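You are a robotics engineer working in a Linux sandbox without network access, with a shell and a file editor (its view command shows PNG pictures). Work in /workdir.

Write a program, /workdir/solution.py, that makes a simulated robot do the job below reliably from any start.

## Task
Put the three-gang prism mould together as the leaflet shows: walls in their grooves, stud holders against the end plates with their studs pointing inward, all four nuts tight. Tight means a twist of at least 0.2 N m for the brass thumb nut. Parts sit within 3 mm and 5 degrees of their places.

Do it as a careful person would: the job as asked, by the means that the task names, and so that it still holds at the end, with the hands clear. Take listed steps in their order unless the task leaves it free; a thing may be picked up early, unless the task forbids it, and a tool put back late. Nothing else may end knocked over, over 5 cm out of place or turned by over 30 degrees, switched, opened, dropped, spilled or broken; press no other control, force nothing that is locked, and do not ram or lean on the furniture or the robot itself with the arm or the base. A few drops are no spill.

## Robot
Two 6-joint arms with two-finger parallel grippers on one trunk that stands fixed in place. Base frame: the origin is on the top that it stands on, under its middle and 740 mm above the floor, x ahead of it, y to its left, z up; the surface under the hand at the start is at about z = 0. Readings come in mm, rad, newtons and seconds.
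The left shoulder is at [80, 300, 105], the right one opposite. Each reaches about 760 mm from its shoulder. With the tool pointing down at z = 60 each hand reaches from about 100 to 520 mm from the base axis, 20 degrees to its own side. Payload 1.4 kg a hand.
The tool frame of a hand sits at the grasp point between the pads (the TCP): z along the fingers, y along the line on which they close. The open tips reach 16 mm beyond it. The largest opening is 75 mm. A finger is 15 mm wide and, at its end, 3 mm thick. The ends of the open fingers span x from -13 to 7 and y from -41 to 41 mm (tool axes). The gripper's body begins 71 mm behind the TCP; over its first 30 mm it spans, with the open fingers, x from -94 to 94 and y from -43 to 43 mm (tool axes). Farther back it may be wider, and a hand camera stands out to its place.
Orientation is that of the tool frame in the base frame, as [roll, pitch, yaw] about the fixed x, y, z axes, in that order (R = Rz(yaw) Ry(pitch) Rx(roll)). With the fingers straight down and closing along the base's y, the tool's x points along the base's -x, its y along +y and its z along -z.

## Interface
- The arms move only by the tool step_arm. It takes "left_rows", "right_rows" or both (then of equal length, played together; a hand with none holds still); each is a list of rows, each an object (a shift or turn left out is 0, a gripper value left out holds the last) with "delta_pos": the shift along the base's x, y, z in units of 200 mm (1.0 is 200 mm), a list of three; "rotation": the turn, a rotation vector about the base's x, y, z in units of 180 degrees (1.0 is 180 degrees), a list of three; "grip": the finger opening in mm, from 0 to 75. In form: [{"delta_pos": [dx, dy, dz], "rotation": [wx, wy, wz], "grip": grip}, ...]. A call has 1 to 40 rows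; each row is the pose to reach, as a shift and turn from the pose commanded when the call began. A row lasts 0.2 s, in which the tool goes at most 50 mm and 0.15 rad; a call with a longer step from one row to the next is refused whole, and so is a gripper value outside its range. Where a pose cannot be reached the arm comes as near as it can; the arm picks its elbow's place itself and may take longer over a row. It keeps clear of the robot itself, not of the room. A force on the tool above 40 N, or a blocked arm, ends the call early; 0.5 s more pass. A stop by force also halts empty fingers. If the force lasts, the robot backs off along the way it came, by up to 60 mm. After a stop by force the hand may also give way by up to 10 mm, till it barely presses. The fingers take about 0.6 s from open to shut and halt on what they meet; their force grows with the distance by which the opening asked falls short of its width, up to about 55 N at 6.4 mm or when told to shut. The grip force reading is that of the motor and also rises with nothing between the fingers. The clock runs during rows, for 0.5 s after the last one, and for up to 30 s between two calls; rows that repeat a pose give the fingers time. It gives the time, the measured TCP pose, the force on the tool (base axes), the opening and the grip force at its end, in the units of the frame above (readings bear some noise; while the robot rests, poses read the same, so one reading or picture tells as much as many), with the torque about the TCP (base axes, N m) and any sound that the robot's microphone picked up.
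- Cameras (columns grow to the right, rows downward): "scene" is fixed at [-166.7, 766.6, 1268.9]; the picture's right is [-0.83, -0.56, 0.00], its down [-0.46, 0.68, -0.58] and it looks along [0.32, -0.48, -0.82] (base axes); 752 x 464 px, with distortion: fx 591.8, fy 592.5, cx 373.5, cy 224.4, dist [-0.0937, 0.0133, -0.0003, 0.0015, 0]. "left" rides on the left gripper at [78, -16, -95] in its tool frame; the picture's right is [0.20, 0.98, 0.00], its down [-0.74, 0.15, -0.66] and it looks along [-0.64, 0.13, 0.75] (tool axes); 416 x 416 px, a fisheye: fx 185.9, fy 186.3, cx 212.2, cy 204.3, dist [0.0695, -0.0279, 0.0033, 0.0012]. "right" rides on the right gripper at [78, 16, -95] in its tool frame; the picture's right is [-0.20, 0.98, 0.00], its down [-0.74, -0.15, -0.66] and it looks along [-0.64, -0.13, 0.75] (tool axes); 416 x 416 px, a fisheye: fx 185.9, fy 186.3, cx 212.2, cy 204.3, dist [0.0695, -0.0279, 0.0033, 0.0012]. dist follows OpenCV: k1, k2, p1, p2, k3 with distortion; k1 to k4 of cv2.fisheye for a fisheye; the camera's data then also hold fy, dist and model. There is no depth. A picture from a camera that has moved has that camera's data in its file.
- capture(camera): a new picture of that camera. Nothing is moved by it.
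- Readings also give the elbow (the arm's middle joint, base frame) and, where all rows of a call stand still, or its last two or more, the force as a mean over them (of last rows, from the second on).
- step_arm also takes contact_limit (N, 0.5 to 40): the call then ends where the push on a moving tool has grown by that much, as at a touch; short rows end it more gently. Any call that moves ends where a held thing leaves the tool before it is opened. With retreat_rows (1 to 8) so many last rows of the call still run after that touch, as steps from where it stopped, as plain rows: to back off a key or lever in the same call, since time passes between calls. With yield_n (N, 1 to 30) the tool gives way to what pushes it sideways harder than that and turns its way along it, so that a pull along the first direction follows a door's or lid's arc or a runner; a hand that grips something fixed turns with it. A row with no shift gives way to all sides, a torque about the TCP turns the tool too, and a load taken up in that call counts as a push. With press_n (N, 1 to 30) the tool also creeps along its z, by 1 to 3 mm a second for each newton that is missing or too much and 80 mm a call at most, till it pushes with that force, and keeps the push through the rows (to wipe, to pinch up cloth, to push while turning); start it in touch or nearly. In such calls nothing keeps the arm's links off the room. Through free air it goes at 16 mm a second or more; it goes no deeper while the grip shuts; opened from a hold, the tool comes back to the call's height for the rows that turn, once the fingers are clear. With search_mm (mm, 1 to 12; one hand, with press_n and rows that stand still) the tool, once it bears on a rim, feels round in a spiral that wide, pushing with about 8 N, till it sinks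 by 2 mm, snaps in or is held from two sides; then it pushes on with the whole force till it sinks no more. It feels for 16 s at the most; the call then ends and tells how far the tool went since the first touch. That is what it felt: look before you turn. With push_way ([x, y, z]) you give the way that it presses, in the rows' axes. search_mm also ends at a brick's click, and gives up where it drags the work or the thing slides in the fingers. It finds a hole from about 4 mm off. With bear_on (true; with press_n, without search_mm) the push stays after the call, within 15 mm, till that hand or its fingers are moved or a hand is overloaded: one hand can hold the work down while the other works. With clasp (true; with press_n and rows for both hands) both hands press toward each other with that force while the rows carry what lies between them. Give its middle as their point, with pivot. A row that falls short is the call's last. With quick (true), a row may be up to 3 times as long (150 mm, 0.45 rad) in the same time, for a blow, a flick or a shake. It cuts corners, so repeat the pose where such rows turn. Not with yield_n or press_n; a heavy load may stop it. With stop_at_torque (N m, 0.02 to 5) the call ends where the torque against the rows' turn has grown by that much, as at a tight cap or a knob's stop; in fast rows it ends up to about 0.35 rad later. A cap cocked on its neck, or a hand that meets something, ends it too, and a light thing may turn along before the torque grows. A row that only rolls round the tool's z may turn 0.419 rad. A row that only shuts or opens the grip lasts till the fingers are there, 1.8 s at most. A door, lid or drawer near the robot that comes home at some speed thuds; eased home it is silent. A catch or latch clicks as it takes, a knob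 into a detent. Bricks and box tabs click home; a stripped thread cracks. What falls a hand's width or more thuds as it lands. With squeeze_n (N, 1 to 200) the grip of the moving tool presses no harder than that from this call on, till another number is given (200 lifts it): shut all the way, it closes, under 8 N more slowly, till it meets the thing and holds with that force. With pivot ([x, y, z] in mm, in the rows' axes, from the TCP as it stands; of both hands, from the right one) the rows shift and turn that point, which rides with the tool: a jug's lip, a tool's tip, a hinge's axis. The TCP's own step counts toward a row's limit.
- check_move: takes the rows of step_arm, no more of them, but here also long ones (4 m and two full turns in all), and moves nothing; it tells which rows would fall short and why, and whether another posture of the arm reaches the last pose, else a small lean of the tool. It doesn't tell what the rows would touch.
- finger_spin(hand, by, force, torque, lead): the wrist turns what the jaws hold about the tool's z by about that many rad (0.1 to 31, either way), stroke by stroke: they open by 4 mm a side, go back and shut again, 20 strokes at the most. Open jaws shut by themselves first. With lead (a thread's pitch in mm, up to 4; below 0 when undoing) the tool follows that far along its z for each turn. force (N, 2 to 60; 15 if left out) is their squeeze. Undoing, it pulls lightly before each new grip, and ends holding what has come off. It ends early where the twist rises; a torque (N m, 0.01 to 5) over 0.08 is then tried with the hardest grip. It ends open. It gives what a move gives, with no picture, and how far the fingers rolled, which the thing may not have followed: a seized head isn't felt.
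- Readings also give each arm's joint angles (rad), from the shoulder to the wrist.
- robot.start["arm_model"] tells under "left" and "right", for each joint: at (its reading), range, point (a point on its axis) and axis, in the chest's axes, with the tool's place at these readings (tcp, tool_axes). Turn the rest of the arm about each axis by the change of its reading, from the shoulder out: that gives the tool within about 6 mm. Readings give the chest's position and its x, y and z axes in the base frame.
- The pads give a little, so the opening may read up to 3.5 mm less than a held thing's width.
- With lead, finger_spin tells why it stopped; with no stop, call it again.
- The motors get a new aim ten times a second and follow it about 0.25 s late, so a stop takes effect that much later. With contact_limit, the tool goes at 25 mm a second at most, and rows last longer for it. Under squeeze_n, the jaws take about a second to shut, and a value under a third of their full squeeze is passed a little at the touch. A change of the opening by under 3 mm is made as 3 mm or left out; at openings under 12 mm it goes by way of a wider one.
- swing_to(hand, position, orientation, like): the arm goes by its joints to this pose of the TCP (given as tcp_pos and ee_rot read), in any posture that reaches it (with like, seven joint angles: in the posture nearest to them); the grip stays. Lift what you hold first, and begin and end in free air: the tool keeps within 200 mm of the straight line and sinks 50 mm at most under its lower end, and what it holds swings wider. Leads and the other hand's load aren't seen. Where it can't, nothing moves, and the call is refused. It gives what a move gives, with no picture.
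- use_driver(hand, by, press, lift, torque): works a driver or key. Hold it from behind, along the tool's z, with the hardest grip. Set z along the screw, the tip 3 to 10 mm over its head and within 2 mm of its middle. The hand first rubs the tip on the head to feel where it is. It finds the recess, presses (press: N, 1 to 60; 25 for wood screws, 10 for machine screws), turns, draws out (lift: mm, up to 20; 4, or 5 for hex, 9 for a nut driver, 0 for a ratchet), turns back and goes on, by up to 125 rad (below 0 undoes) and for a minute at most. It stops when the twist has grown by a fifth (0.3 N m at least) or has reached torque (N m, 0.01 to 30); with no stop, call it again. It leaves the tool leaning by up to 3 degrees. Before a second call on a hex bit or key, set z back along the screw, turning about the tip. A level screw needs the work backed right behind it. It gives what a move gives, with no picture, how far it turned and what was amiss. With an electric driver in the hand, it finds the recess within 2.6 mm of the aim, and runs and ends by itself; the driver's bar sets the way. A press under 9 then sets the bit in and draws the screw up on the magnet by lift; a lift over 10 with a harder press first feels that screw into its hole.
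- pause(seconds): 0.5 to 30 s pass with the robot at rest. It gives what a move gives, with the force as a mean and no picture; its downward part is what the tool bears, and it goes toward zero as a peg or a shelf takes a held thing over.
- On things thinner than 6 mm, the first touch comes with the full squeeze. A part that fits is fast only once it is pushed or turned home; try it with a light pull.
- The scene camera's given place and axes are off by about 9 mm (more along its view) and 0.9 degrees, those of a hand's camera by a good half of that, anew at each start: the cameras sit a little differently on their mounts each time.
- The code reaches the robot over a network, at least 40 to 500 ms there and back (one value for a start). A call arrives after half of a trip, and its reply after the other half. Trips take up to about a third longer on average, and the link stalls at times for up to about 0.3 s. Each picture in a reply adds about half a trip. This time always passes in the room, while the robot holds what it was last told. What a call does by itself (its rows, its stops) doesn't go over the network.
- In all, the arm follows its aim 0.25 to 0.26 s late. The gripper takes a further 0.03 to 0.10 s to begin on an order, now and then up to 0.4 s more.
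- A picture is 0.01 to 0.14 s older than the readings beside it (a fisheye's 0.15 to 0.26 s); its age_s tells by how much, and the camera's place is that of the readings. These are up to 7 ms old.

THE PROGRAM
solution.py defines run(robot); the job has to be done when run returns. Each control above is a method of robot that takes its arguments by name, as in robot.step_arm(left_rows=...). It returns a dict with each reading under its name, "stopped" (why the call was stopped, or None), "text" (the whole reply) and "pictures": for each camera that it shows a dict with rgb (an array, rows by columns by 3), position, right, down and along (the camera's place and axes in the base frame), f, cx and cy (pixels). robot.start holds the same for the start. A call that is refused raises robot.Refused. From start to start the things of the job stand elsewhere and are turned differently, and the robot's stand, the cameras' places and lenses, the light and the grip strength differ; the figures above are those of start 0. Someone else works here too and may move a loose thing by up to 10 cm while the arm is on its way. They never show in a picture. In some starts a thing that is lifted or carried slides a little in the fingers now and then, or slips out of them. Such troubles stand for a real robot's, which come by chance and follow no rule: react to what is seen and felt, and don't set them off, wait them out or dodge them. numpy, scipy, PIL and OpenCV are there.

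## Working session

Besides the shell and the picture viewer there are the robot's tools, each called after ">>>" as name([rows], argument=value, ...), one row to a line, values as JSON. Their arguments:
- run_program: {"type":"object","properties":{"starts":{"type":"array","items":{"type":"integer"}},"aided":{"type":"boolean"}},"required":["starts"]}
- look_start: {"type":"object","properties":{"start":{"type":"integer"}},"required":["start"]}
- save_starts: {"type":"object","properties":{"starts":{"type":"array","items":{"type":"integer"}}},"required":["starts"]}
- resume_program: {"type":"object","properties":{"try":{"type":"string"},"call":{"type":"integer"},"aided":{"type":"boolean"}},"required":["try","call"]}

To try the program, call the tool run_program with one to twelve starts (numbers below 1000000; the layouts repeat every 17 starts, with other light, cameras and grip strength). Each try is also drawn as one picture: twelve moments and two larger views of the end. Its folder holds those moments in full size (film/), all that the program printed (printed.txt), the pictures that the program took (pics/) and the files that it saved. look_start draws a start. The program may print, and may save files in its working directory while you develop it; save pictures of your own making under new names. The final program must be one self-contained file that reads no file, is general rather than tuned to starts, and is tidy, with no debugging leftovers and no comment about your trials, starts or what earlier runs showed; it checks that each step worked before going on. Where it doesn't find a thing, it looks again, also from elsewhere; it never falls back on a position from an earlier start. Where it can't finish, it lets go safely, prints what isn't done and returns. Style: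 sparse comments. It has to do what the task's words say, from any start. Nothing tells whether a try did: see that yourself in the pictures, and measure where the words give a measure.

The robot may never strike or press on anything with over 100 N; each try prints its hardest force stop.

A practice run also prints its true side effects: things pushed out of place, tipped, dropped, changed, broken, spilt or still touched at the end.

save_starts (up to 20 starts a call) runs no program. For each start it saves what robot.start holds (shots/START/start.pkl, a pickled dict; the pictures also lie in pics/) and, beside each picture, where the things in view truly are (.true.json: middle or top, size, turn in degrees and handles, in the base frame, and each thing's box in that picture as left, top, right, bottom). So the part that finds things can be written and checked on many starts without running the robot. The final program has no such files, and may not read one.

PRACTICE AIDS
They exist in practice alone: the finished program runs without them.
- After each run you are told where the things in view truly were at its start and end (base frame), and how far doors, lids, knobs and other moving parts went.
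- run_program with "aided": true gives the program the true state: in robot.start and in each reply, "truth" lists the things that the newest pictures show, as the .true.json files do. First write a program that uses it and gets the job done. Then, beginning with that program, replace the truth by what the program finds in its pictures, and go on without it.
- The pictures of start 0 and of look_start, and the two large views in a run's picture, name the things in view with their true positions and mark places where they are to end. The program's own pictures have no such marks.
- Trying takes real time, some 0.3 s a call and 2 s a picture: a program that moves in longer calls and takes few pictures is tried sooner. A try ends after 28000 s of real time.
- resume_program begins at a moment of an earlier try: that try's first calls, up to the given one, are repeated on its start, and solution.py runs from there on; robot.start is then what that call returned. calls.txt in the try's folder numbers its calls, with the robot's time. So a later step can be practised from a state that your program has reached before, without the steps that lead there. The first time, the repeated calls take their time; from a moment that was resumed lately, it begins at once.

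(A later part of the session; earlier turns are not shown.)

View /workdir/tmp/a.png

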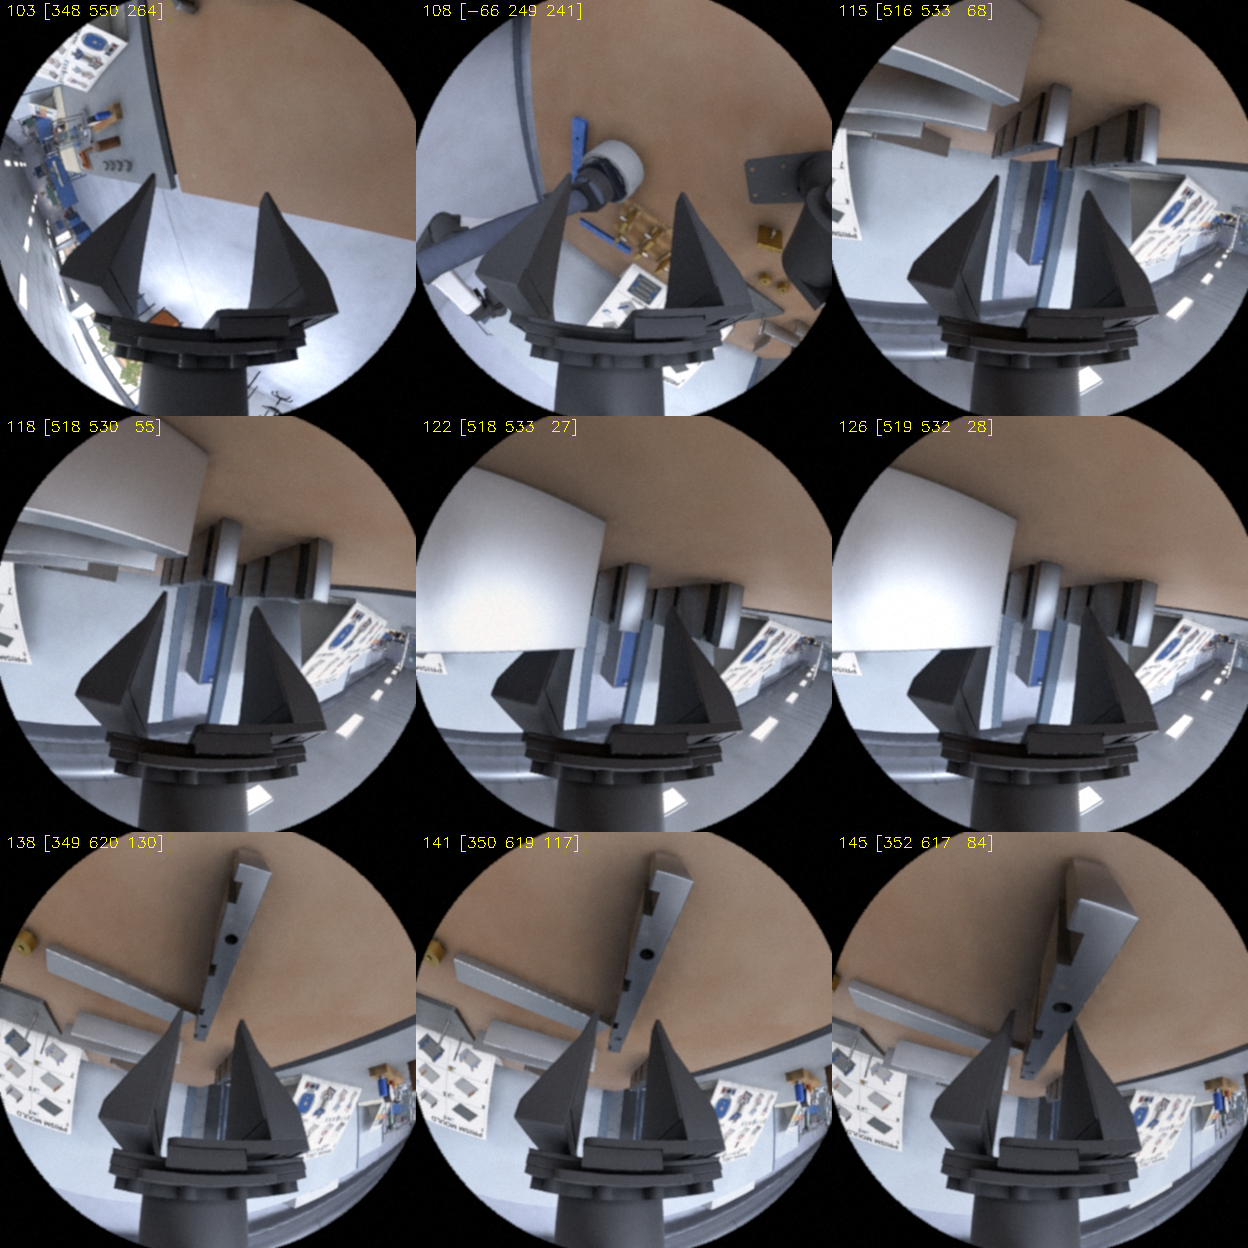

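```bash
cd /workdir; cat src/d_arm.py; cat dev/hooks.py | head -120
```

```text
# ---------------------------------------------------------------- one arm

DOWN = np.diag([-1.0, 1.0, -1.0])
STIFFNESS = np.array([80.0, 80.0, 80.0, 10.0, 10.0, 10.0])
FRICTION = np.array([6, 11, 10, 7, 7, 7]) / 1000
# Joint offsets (rad), give of the four loaded joints (rad per N m) and shift of the arm's foot (mm).
ERROR_MEAN = np.r_[np.zeros(6), 0.0015, 0.008, 0.011, 0.015, np.zeros(3)]
ERROR_SPREAD = np.r_[0.02, 0.02, 0.03, 0.045, 0.035, 0.035, 0.002, 0.004, 0.008, 0.01, 8, 5, 6]
PARKING = 0.7
MAST = np.array([[(-45, -45, 0), (45, 45, 900)]], float)
# The room round the arms' feet and behind the mast that the robot keeps its hands out of.
GUARDED = np.array([box for y in (-300, 300) for box in ([(0, y - 60, 0), (120, y + 60, 150)], [(16, y - 118, 0), (104, y + 118, 58)])]
                   + [[(-600, -100, 0), (-110, 100, 900)]], float)
PARKED_ARM = np.array([[(-240, -68, 140), (195, 68, 460)], [(-110, -68, 0), (60, 68, 140)]], float)


class Trouble(Exception):
    """A step did not work out."""


class Blocked(Trouble):
    """A move was not begun, for want of room."""


def camera_mount(name):
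    side = 1 if name == "right" else -1
    along = unit(np.array([-0.643, -0.133 * side, 0.7545]))
    right = np.array([-0.203 * side, 0.979, 0])
    right = unit(right - along * (along @ right))
    return frame((78, 16 * side, -95), np.stack([right, np.cross(along, right), along], 1))


class Arm:
    """Moves an arm by its joints, and corrects its readings by a model of its errors that pictures teach."""

    def __init__(self, robot, name):
        self.robot, self.name = robot, name
        self.side = 1 if name == "left" else -1
        chest = frame(robot.start["chest position"], np.array(robot.start["chest axes"], float).T)
        self.chain = Chain(robot.start["arm_model"][name], chest)
        self.error = ERROR_MEAN.copy()
        self.mount = camera_mount(name)
        self.take(None, None)
        self.view = None
        self.opening = 75.0
        foot = self.chain.point[0] * (1, 1, 0)
        self.home = self.chain.inverse(frame(foot, Z * self.side * PARKING) @ frame((138, 0, 180), rot(-0.55 * Y) @ DOWN))[0]
        self.fence = [(PARKED_ARM, frame(foot * (1, -1, 0), -Z * self.side * PARKING)), (MAST, np.eye(4))]
        self.keep_out = [self.fence[0], (GUARDED, np.eye(4))]
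        self.parked, self.adrift = True, False
        self.note(robot.start)
        self.aim = self.q.copy()

    def note(self, reply):
        read = lambda key: reply[self.name + key]
        pose = frame(read("_tcp_pos"), Rotation.from_euler("xyz", read("_ee_rot")).as_matrix())
        q = np.array(read("_joint angles"), float)[self.chain.used]
        trust = np.repeat((0.0007 / 0.15, 0.0007 / 0.001), 3)
        J = trust[:, None] * self.chain.jacobian(q)
        self.q = q + np.linalg.solve(J.T @ J + np.eye(6), J.T @ (trust * gap(self.chain.forward(q), pose)))
        self.width, self.force = read("_gripper_width"), np.array(read("_contact_force"), float)
        self.reply = reply

    def call(self, control, **arguments):
        try:
            self.note(getattr(self.robot, control)(**arguments))
        except self.robot.Refused as refusal:
            raise Trouble("the %s arm refused a move (%s)" % (self.name, refusal))

    def torques(self, q, own=True):
        """Gravity's torque on each joint (N m) from the load and, if asked, the arm's own weight."""
        points, axes = self.chain.joints(q)
        tool = self.chain.forward(q)
        weights = [(apply(tool, self.load[1]), self.load[0], 6)]
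        if own:
            weights += [(points[..., 1:3, :].mean(-2), 1.2, 2), (points[..., 2:4, :].mean(-2), 1.0, 3), (points[..., 3, :], 0.45, 4),
                        (apply(tool, (-44, 0, -166)), 0.4, 5), (apply(tool, (-35, 0, -100)), 0.9, 6)]
        return sum(np.sum(axes * np.cross(at[..., None, :] - points, -0.00981 * mass * Z), -1) * (np.arange(6) < borne)
                   for at, mass, borne in weights)

    def bend(self, q):
        return self.error[:6] + np.r_[0, self.error[6:10], 0] * self.torques(q)

    def pose(self, q=None):
        """Where the tool truly is at these readings of the joints."""
        q = self.q if q is None else q
        return shifted(self.chain.forward(q + self.bend(q)), self.error[10:])

    def error_slope(self, q):
        J = self.chain.jacobian(q + self.bend(q))
        return np.hstack([J, (J * self.torques(q))[:, 1:5], np.eye(6)[:, :3]])

    def solve(self, T):
        """Joint readings for a batch of tool poses, and the room (rad) that is left to the joints' stops."""
        true, stretch, _ = self.chain.inverse(shifted(T, -self.error[10:]))
        q = true - self.bend(true - self.bend(true))
        low, high = self.chain.range.T
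        low = np.maximum(low, np.where(np.arange(6) == 2, self.chain.straight + 0.2, low))
        room = np.minimum(q - low, high - q).min(-1)
        return q, np.where(stretch > 1, room, stretch / 200 - 0.2)

    def posture(self, T):
        """Joint readings for a tool pose, which must be in reach or no farther out of it than the hand is now."""
        q, room = self.solve(T)
        if room < min(self.solve(self.pose())[1], 0) - 0.03:
            raise Blocked("a place is out of the %s arm's reach" % self.name)
        return q

    def hover(self, T, spare):
        """Joint readings for a tool pose, or for one so much higher if that is in reach."""
        q, room = self.solve(shifted(T, Z * spare))
        return q if room > 0.02 else self.posture(T)

    def stretched(self, q):
        """From 0 to 1, how near the arm is to full stretch, where it moves and feels least well."""
        return ramp(q[..., 2] - self.chain.straight, 0.85, 0.4)

    def bones(self, q):
        """Points along the turntable, the upper arm, the forearm (eight each) and the wrist."""
        points = np.moveaxis(self.chain.joints(q)[0] + self.error[10:], -2, 0)
        return np.concatenate([np.linspace(a, b, n, axis=-2) for a, b, n in zip(points, points[1:], (8, 8, 8, 3))], -2)

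    def body(self):
        """Balls that cover the arm and its hand."""
        bones, hand = self.bones(self.q), hand_balls(self.name, self.opening)
        return np.vstack([bones, apply(self.pose(), hand[:, :3])]), np.r_[np.full(len(bones), 48), hand[:, 3] + 6]

    def elbow_room(self, q):
        """For each posture, the least gap of the arm to the other arm, the mast and the partition, and of the hand to its own arm."""
        bones, hand = self.bones(q), hand_balls(self.name, self.opening)[-22:]
        own = np.linalg.norm(apply(self.pose(q), hand[:, :3])[:, :, None] - bones[:, None, 4:15], axis=-1) - hand[:, 3:] - 42
        return np.minimum(clearance(bones[:, 8:], 40, self.fence), own.min((1, 2)))

    def aim_for(self, q):
        """The command under which the joints come to these readings with the load."""
        return q - self.torques(q, own=False) / STIFFNESS

    def drag(self, q):
        """How far the joints trail their command by friction."""
        return FRICTION + 0.15 * np.abs(self.aim_for(q) - q)

    def strides(self, path):
        """The length of each step of a path: its shift in mm, or a like measure of its turn."""
        steps = np.diff(self.chain.forward(path), axis=0)
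        return np.maximum(np.linalg.norm(steps[:, :3, 3], axis=1), 219 * np.linalg.norm(steps[:, :3, :3], axis=(1, 2)))

    def play(self, aims, grip=None, **options):
        """Commands these joint angles, one to a row, and one opening or one for each row; False if the arm fell short or met the torque it was to stop at."""
        knots = np.vstack([self.aim, np.clip(np.atleast_2d(aims), *(self.chain.range + (0.01, -0.01)).T)])
        counts = 1 + (self.strides(knots) / (128 if options.get("quick") else 43)).astype(int)
        aims = np.vstack([np.linspace(a, b, count + 1)[1:] for a, b, count in zip(knots, knots[1:], counts)])
        while len(aims):
            start = self.chain.forward(self.aim)
            steps = np.array([gap(start, T) for T in self.chain.forward(aims[:40])])
            for step, before in zip(steps[1:, 3:], steps[:, 3:]):
                step -= 2 * np.pi * unit(step) * (np.linalg.norm(step - before) > np.pi)
            rows = [dict(delta_pos=list(d[:3] / 200), rotation=list(d[3:] / np.pi)) for d in steps]
            for row, opening in zip(rows, () if grip is None else np.atleast_1d(grip)):
                row["grip"] = self.opening = float(opening)
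            self.call("step_arm", **{self.name + "_rows": rows}, **options)
            self.aim, aims = aims[len(steps) - 1], aims[len(steps):]
            stopped = self.reply["stopped"]
            if stopped or "out of reach" in self.reply["text"]:
                self.anchor(self.aim_for(self.q))
                if stopped and "stop_at_torque" not in options:
                    raise Trouble(stopped)
                return False
        if self.adrift:
            self.anchor(self.aim)
        return True

    def glide(self, aims, speed=200.0, rest=0, **options):
        """Commands a path through these joint angles that starts and ends gently (speed in mm/s)."""
        knots = np.vstack([self.aim, aims])
        t = np.linspace(0, len(knots) - 1, 20 * len(knots))
        path = np.stack([np.interp(t, np.arange(len(knots)), column) for column in knots.T], 1)
        length = np.r_[0, np.cumsum(self.strides(path) + 1e-9)]
        count = int(np.ceil(length[-1] / (0.2 * speed))) + (2 if length[-1] > 0.2 * speed else 0)
        pace = np.minimum(1, np.minimum(np.arange(count) + 0.6, np.arange(count)[::-1] + 0.6) / 2)
        marks = np.cumsum(pace) / pace.sum() * length[-1]
        rows = np.stack([np.interp(marks, length, column) for column in path.T], 1)
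        return self.play(np.vstack([rows] + [rows[-1]] * rest), **options)

    def follow(self, tools, speed):
        """Takes the tool on from the first of these poses through the others, leading each joint by its friction."""
        path = np.array([self.posture(T) for T in tools])
        self.glide((self.aim_for(path) + 0.9 * self.drag(path) * np.sign(np.gradient(path, axis=0)))[1:], speed, rest=1)

    def anchor(self, aim):
        """Gives an absolute command, after a call that has moved the command by itself; if that is refused, it is tried after the next move."""
        aim = np.clip(aim, *(self.chain.range + (0.01, -0.01)).T)
        T = self.chain.forward(aim)
        try:
            self.call("swing_to", hand=self.name, position=list(T[:3, 3]), like=list(self.reply[self.name + "_joint angles"]),
                      orientation=list(Rotation.from_matrix(T[:3, :3]).as_euler("xyz")))
            self.aim, self.adrift = aim, False
        except Trouble:
            self.aim, self.adrift = self.q, True

    def press(self, aims, force):
        """Commands these joint angles while pushing down, and then rests on what it has met."""
        self.play(aims, press_n=force, push_way=[0, 0, -1])
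        self.anchor(self.q)

    def grip(self, opening, squeeze=200):
        self.play([self.aim] * np.size(opening), opening, squeeze_n=squeeze)

    def take(self, part, held):
        """Notes what the hand carries, and its pose in the tool's frame."""
        self.part, self.held, self.taken = part, held, held
        self.load = (KINDS[part.kind].mass, apply(held, middle_of(part.kind))) if part else (0.0, np.zeros(3))

    def look(self):
        view = View(self.robot.capture(camera=self.name)["pictures"][self.name])
        view.pose = self.pose() @ self.mount
        mask_hand(view, self.mount, self.width)
        self.view = view
        return view
# development hooks: logging, annotated pictures, checkpoints
import os, pickle, time, re
cv2.setNumThreads(1)
np.set_printoptions(precision=2, suppress=True, linewidth=200, legacy='1.25')
DEV = dict(calls=0, t=0.0, n=0, t0=time.time(), trace=[])
def fmt(a): return '%.2f' % a if isinstance(a, (float, np.floating)) else str(a)
def log(*a):
    if a[0] == 'TROUBLE':
        DEV['troubles'] = DEV.get('troubles', 0) + 1
        if DEV['troubles'] > DEV.get('patience', 14): raise RuntimeError('too many troubles: %s' % a[1])
    with open('log.txt', 'a') as f: print('[%d %.0fs]' % (DEV['calls'], DEV['t']), *map(fmt, a), file=f)
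def pack(view):
    d = {k: v for k, v in vars(view).items() if k not in ('image', 'fields', 'rgb', 'mask', 'clear', 'cache', 'open', 'colours', 'ridges', 'tints')}
    d['rgb'] = cv2.imencode('.png', view.rgb)[1]; d['mask'] = cv2.imencode('.png', view.mask)[1]; d['clear'] = cv2.imencode('.png', view.clear)[1]; d['open'] = cv2.imencode('.png', view.open)[1]; return d
def unpack(d):
    v = View.__new__(View); vars(v).update(d); v.rgb = cv2.imdecode(d['rgb'], 1); v.mask = cv2.imdecode(d['mask'], 0); v.clear = cv2.imdecode(d.get('clear', d['mask']), 0); v.hand = d.get('hand', []); v.open = cv2.imdecode(d.get('open', d['mask']), 0)
    return v
def show(tag, view, *fits, parts=(), **extra):
    os.makedirs('dbg', exist_ok=True); DEV['n'] += 1
    name = 'dbg/%04d_%s' % (DEV['calls'], tag.replace(' ', '_'))
    while os.path.exists(name + '.jpg'): name += '+'
    im = up(view.rgb, 2)
    for f in fits:
        for k, e in enumerate(f.edges):
            if e.view is view: draw_fit(im, f, 2, k)
    draw_parts(im, view, list(parts), 2)
    label(im, name[4:] + ' ' + ' '.join('%.2f/%d' % (f.support, f.seen) for f in fits))
    cv2.imwrite(name + '.jpg', im, [cv2.IMWRITE_JPEG_QUALITY, 88])
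    pickle.dump(dict(view=pack(view), fits=[dict(f.args, nudge=f.nudge) for f in fits], **extra), open(name + '.pkl', 'wb'))
_fit_init = Fit.__init__
def _init(self, views, parts, spread, pivot, others=(), **kw):
    _fit_init(self, views, parts, spread, pivot, others, **kw)
    name = lambda s: next((k for k, v in SHAPES.items() if v is s), None)
    self.args = dict(parts=[(name(s), T) for s, T in parts], spread=spread, pivot=pivot, others=[(name(s), T) for s, T in others], kw=kw)
Fit.__init__ = _init
class Spy:
    def __init__(s, robot): s._r = robot; s.start = robot.start; s.Refused = robot.Refused
    def __getattr__(s, k):
        f = getattr(s._r, k)
        def call(**kw):
            o = f(**kw); DEV['calls'] += 1; DEV['t'] = o.get('t', DEV['t'])
            if o.get('truth'): DEV['truth'] = o['truth']
            if o.get('stopped'): log('STOPPED', o['stopped'])
            extra = [l for l in o.get('text', '').split('\n') if l and not re.match(r'(t:|left_|right_|chest |left joints|right joints|truth|picture|\[image)', l)]
            if extra and k != 'capture': log('TEXT', ' | '.join(extra)[:600])
            return o
        return call
def checkpoint(job, views=False):
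    r = job.robot; job.robot = None
    for a in job.arms: a.robot = None
    import copy
    state = dict(calls=DEV['calls'], arms=[{k: v for k, v in vars(a).items() if k not in ('chain', 'part', 'reply', 'view')} for a in job.arms],
                 holds=[job.parts.index(a.part) if a.part else None for a in job.arms],
                 parts=[{k: v for k, v in vars(p).items() if k != 'shape'} for p in job.parts],
                 model=DEV['model'], views=[pack(v) for v in job.views] if views else [], rest={k: v for k, v in vars(job).items() if k not in ('robot', 'arms', 'parts', 'base', 'leaflet', 'sightings', 'views')})
    os.makedirs('ckpt', exist_ok=True); pickle.dump(state, open('ckpt/%d.pkl' % DEV['calls'], 'wb'))
    job.robot = r
    for a in job.arms: a.robot = r
    log('CHECKPOINT', DEV['calls'])
def restore(cls, robot, path):
    st = pickle.load(open(path, 'rb')); robot.start = dict(robot.start, **st['model']); DEV['model'] = st['model']
    job = cls(robot); DEV['calls'] = st['calls']; job.unseen = []; vars(job).update(st['rest']); job.views = [unpack(d) for d in st.get('views', [])]
    for d in st['parts']:
        p = Part(d['kind'], d['pose']); vars(p).update(d); job.parts.append(p)
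    job.base = [p for p in job.parts if p.kind == 'base'][0]; job.leaflet = [p for p in job.parts if p.kind == 'leaflet'][0]
    for a, d, h in zip(job.arms, st['arms'], st['holds']):
        vars(a).update(d); a.robot = robot; a.view = View(pickle.load(open('/workdir/shots/0/start.pkl', 'rb'))['pictures'][a.name]); mask_hand(a.view, a.mount, 75); a.part = None if h is None else job.parts[h]; a.fence[2:] = job.fixtures[1:]
    for p in job.parts:
        if hasattr(p, 'tight'): p.fast = p.tight or p.kind == 'holder' and p.seat is not None; del p.tight
    return job
def remember(robot): DEV['model'] = {k: v for k, v in robot.start.items() if k not in ('pictures', 'truth', 'text')}
def truth_world(job, things):
    for k, T, t in truth_parts(things):
        if k == 'base' and T[1, 0] < 0: T = T @ frame(turn=Z * np.pi)
        job.parts.append(Part(k, T))
    job.base = [p for p in job.parts if p.kind == 'base'][0]
    job.parts.append(Part('leaflet', job.base.pose @ frame((0, -125, 0), Z * np.pi) @ frame(turn=X * 60 * DEG) @ frame((0, 150, 0))))

def resume(cls, robot, run, call):
    b = restore(cls, Spy(robot), '/workdir/runs/%s/ckpt/%d.pkl' % (run, call))
    for a in b.arms: a.note(robot.start)
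    return b
def refit(path, k=0, **kw):
    d = pickle.load(open(path, 'rb')); v = unpack(d['view']); f = d['fits'][k]; S = lambda l: [(SHAPES[n], T) for n, T in l]
    return v, Fit([v], S(f['parts']), f['spread'], f['pivot'], S(f['others']), **dict(f['kw'], **kw)), d
def offline(cls, run, call):
    class R: start = pickle.load(open('/workdir/shots/0/start.pkl', 'rb')); Refused = Exception
    globals()['log'] = lambda *a: print(*map(fmt, a))
    return restore(cls, R(), '/workdir/runs/%s/ckpt/%d.pkl' % (run, call))
```

```bash
cd /workdir; cat src/f_bench.py
```

```text
# ---------------------------------------------------------------- the bench: what stands where, and how to get about

class Part:
    def __init__(self, kind, pose):
        self.kind, self.pose, self.shape = kind, pose, SHAPES[kind]
        self.seat, self.handled, self.fast = None, False, False


POSTS = np.array([*MAST] + [box for y in (-300, 300) for box in (
    [(20, y - 45, 0), (110, y + 45, 150)], [(22, y - 102, 0), (98, y + 102, 20)])], float)
PARTITION = np.array([[(-900, 85, 0), (900, 300, 900)]], float)
ARM_SLACK = prior((2, 2, 1.5), 0.6)


def slab(height):
    return np.array([[(-200, -900, 0), (1000, 900, height)]], float), np.eye(4)


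class Bench:
    def __init__(self, robot):
        self.robot = robot
        self.arms = [Arm(robot, "left"), Arm(robot, "right")]
        self.parts = []
        self.base = self.leaflet = self.top = None
        self.sightings, self.views = [], []
        self.fixtures = [(POSTS, np.eye(4))]
        self.unseen = [slab(50)]
        self.hints, self.ghosts = [], []
        self.upset, self.setbacks = False, 0
        self.rng = np.random.default_rng(0)

    def obstacles(self, *skip):
        return self.fixtures + self.unseen + [(p.shape.boxes, p.pose) for p in self.parts if p not in skip]

    def scenery(self, *skip):
        return [(p.shape, p.pose) for p in self.parts if p not in skip]

    def mould(self):
        return [self.base] + [p for p in self.parts if p.seat is not None]

    def look(self, arm=None):
        """A picture from a hand's camera or the scene's, with a mask of what the robot leaves open."""
        view = arm.look() if arm else View(self.robot.capture(camera="scene")["pictures"]["scene"])
        view.open = view.clear.copy()
        for other in self.arms:
            if other.part:
                other.part.pose = other.pose() @ other.held
            centres, radii = other.body()
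            count = 16 if other is arm else None
            blot(view, view.open, centres[:count], radii[:count])
        return view

    def balls(self, arm):
        balls = hand_balls(arm.name, arm.opening)
        if arm.part:
            held = part_balls(arm.part.kind, 0)
            balls = np.vstack([balls, np.c_[apply(arm.held, held[:, :3]), held[:, 3]]])
        return balls

    def raised(self, arm, q, height):
        """A posture with the tool straight above where it is, or else with the arm lifted from the shoulder."""
        T = arm.pose(q)
        rise = max(0.0, height - T[2, 3])
        up, room = arm.solve(shifted(T, Z * rise))
        return up if room > 0.05 else q + np.eye(6)[1] * rise / arm.chain.jacobian(q)[2, 1]

    def travel(self, arm, goal, speed=200.0):
        """Takes the hand to these joint readings on a way that keeps clear of everything."""
        for other in self.arms:
            if other is not arm and not other.parked:
                self.park(other)
        self.route(arm, goal, speed)

    def ways(self, arm, start, goal):
        """Lists of postures that lead to the goal: the plainest first, and then random detours."""
        yield [start, goal]
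        for pull, height in ((0, 100), (0, 130), (0, 170), (0.5, 130), (1, 130)):
            ups = [self.raised(arm, q, height) for q in (start, goal)]
            pulled = [q + pull * (arm.home - q) * (0, 1, 1, 1, 0, 0) for q in ups]
            yield [start, ups[0]] + (pulled if pull else []) + [ups[1], goal]
        ups = np.array([self.raised(arm, q, 100) for q in (start, goal)])
        vias = ups + self.rng.random((400, 2, 1)) * (ups[::-1] - ups) / 2 + self.rng.normal(0, 0.25, (400, 2, 6))
        vias = vias[((arm.solve(arm.pose(vias))[1] > 0.1) & (arm.pose(vias)[..., 2, 3] > 110)).all(1)]
        for first, second in vias[:40]:
            yield [start, ups[0], first, second, ups[1], goal]

    def route(self, arm, goal, speed=200.0):
        start, balls, obstacles = arm.q, self.balls(arm), self.obstacles(arm.part) + arm.keep_out
        room = lambda q: np.minimum(room_for(balls, arm.pose(q), obstacles), arm.elbow_room(q) + 18)
        ends = room(np.array([start, goal]))
        best = (-np.inf, None)
        for number, way in enumerate(self.ways(arm, start, goal)):
            path = np.vstack([np.linspace(a, b, 2 + int(np.abs(b - a).max() / 0.04)) for a, b in zip(way, way[1:])])
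            poses = arm.pose(path)
            away = [np.linalg.norm(apply(poses, balls[::9, :3]) - apply(poses[i], balls[::9, :3]), axis=-1).max(-1) for i in (0, -1)]
            need = np.minimum(18, np.minimum(*[end - 1.5 + 0.15 * d for end, d in zip(ends, away)]))
            best = max(best, ((room(path) - need).min(), way), key=lambda entry: entry[0])
            if best[0] > (0 if number < 5 else -4):
                break
        log("route", arm.name, len(best[1]), best[0], number)  # dbg
        if best[0] < -8:
            raise Blocked("there is no free way for the %s hand" % arm.name)
        arm.parked = False
        way = [q for q, before in zip(best[1][1:], best[1]) if np.abs(q - before).max() > 1e-3]
        for q in way:
            lead = arm.drag(q) * np.sign(q - arm.q) * (np.abs(q - arm.q) > 0.002)
            arm.glide(arm.aim_for(q) + lead, speed, rest=int(q is way[-1]))

    def park(self, arm):
        self.route(arm, arm.home)
        arm.parked = True

    def viewpoints(self, arm, target, distances, count, margin=29):
        """Random postures, clear of everything, in which the hand's camera has the target well in view."""
        rng, foot = self.rng, arm.chain.point[0]
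        heading = np.arctan2(*(target - foot)[1::-1])
        R = (axis_turns(Z, heading) @ axis_turns(Y, rng.uniform(-0.75, 0.2, count)) @ axis_turns(X, rng.normal(0, 0.2, count))
             @ axis_turns(Z, rng.uniform(-1.8, 1.8, count)) @ DOWN)
        ray = unit(np.c_[rng.normal(0, 0.15, count), rng.uniform(-0.75, -0.2, count), np.ones(count)])
        sight = apply(arm.mount, ray * rng.uniform(*distances, (count, 1)))
        tools = np.tile(np.eye(4), (count, 1, 1))
        tools[:, :3, :3], tools[:, :3, 3] = R, target - (R @ sight[..., None])[..., 0]
        q, room = arm.solve(tools)
        good = np.flatnonzero(room > 0.12)
        if len(good):
            room = room_for(self.balls(arm), tools[good], self.obstacles(arm.part) + arm.keep_out)
            good = good[(room >= margin) & (arm.elbow_room(q[good]) > 15)]
        return q[good], tools[good]

    def in_view(self, arm, tools, points):
        """Which points the hand's camera would show from each of these poses of the tool."""
        eyes = tools @ arm.mount
        return arm.view.shows(arm.view.project((points - eyes[:, None, :3, 3]) @ eyes[:, :3, :3]), arm.view.clear)

    def visit(self, arm, postures):
        """Goes to the first of these postures that has a free way to it, and gives its number."""
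        for i, posture in enumerate(postures[:6]):
            try:
                self.travel(arm, posture)
                return i
            except Blocked:
                continue

    def overlook(self, arm, points, distances):
        """A picture from high over the middle of these points that shows them, or None."""
        middle = points.mean(0)
        postures, tools = self.viewpoints(arm, middle, distances, 2500)
        aside = np.linalg.norm(((tools @ arm.mount)[:, :3, 3] - middle)[:, :2], axis=1)
        if self.visit(arm, postures[np.argsort(aside / 500 - self.in_view(arm, tools, points).mean(1))]) is not None:
            return self.look(arm)

    # ------------------------------------------------------------ calibration

    def find_mount(self, arm):
        """Where the camera sits on the hand, from the outline of the open fingers."""
        nominal = camera_mount(arm.name)
        view = View(self.robot.capture(camera=arm.name)["pictures"][arm.name])
        view.pose = nominal
        spread = joined(prior(3.5, 0.3), np.r_[6 * nominal[:3, 2], 0, 0, 0][:, None])
        for widen in (1, 2):
            fit = Fit([view], [(finger_shape(arm.width), np.eye(4))], spread * np.repeat((widen, 1), 3)[:, None], (0, 0, 0), seek=8)
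            log("mount", arm.name, fit.nudge[:3], fit.support)  # dbg
            if fit.support > 0.85:
                arm.mount, arm.view = inv(fit.moved(np.eye(4))) @ nominal, view
                mask_hand(view, arm.mount, arm.width)
                return True
        return False

    def sight_base(self, arm, spread):
        view, tool = self.look(arm), arm.pose()
        fit = Fit([view], [(self.base.shape, self.base.pose)], spread, tool[:3, 3], self.scenery(self.base), seek=5)
        show("calib", view, fit)  # dbg
        if fit.support > 0.7 and fit.seen > 50:
            self.note_base(arm, view, fit.moved(self.base.pose), 3 * np.linalg.inv(fit.info + np.linalg.inv(4 * spread @ spread.T)))

    def note_base(self, arm, view, seen, noise):
        slack = arm.chain.jacobian(arm.q) * (0.0015, 0.0015, 0.002, 0.004, 0.004, 0.004)
        noise = noise + slack @ slack.T + prior(0.3, 0.1) ** 2
        self.sightings.append((arm, arm.q, inv(seen) @ arm.pose(), np.linalg.inv(np.linalg.cholesky(noise))))
        self.views.append(view)
        self.adjust()

    def adjust(self):
        """The arms' errors and the base plate's place that best explain all sightings of the plate."""
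        spread = np.r_[ERROR_SPREAD, ERROR_SPREAD, 30, 30, 0.1]
        mean = np.r_[ERROR_MEAN, ERROR_MEAN, self.base.pose[:2, 3], yaw_of(self.base.pose)]
        state = np.r_[self.arms[0].error, self.arms[1].error, mean[26:]]
        for _ in range(3):
            rows, misses = [np.diag(1 / spread)], [(mean - state) / spread]
            for arm, q, tool, whiten in self.sightings:
                T = self.base.pose @ tool
                miss = whiten @ gap(arm.pose(q), T)
                slope = np.zeros((6, 29))
                first = 13 * self.arms.index(arm)
                slope[:, first:first + 13] = arm.error_slope(q)
                slope[:, 26:] = -about(np.eye(6)[:, [0, 1, 5]], self.base.pose[:3, 3], T[:3, 3])
                trust = 1 / np.sqrt(1 + miss @ miss / 30) if len(self.sightings) > 3 else 1
                rows.append(trust * whiten @ slope)
                misses.append(trust * miss)
            state = state + np.linalg.lstsq(np.vstack(rows) * spread, np.concatenate(misses), rcond=None)[0] * spread
            self.arms[0].error, self.arms[1].error = state[:13], state[13:26]
            self.base.pose = flat_pose(state[26], state[27], 0, state[28])
        for view, (arm, _, tool, _) in zip(self.views, self.sightings):
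            view.pose = self.base.pose @ tool @ arm.mount
        log("adjust", np.array([np.linalg.norm(m) for m in misses[1:]]).round(1))  # dbg

    def calibrate(self, arm, wanted=8):
        """Looks at the base plate from postures that tell most about the arm's errors."""
        known = np.eye(13)
        for attempt in range(2 * wanted):
            done = sum(s[0] is arm for s in self.sightings)
            if done >= wanted:
                break
            postures, tools = self.viewpoints(arm, self.base.pose[:3, 3], (190, 300) if done else (260, 340), 600)
            shown = self.in_view(arm, tools, apply(self.base.pose, self.base.shape.samples[::9, 0] * (1.15, 1.15, 1))).mean(1)
            postures = postures[np.argsort(-shown)[:max(3, len(shown) * (done + 1) // (done + 4))]]
            postures = self.rng.permutation(postures)[:60]
            slopes = np.array([np.linalg.solve(prior(1, 0.3), arm.error_slope(q)) * ERROR_SPREAD for q in postures])
            order = np.argsort([0.3 * np.abs(q - arm.q).max() - np.linalg.slogdet(known + s.T @ s)[1] for q, s in zip(postures, slopes)])
            taken = self.visit(arm, postures[order])
            if taken is not None:
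                known += slopes[order[taken]].T @ slopes[order[taken]]
                self.sight_base(arm, prior(14, 2.5) if done < 2 else prior(6, 1.8) if done < 4 else prior(3, 1))
        log("error", arm.name, arm.error[:10] * 1000, arm.error[10:], self.base.pose[:2, 3], yaw_of(self.base.pose) / DEG)  # dbg
        if sum(s[0] is arm for s in self.sightings) < wanted / 2:
            raise Trouble("the %s hand's camera does not make out the base plate" % arm.name)
```

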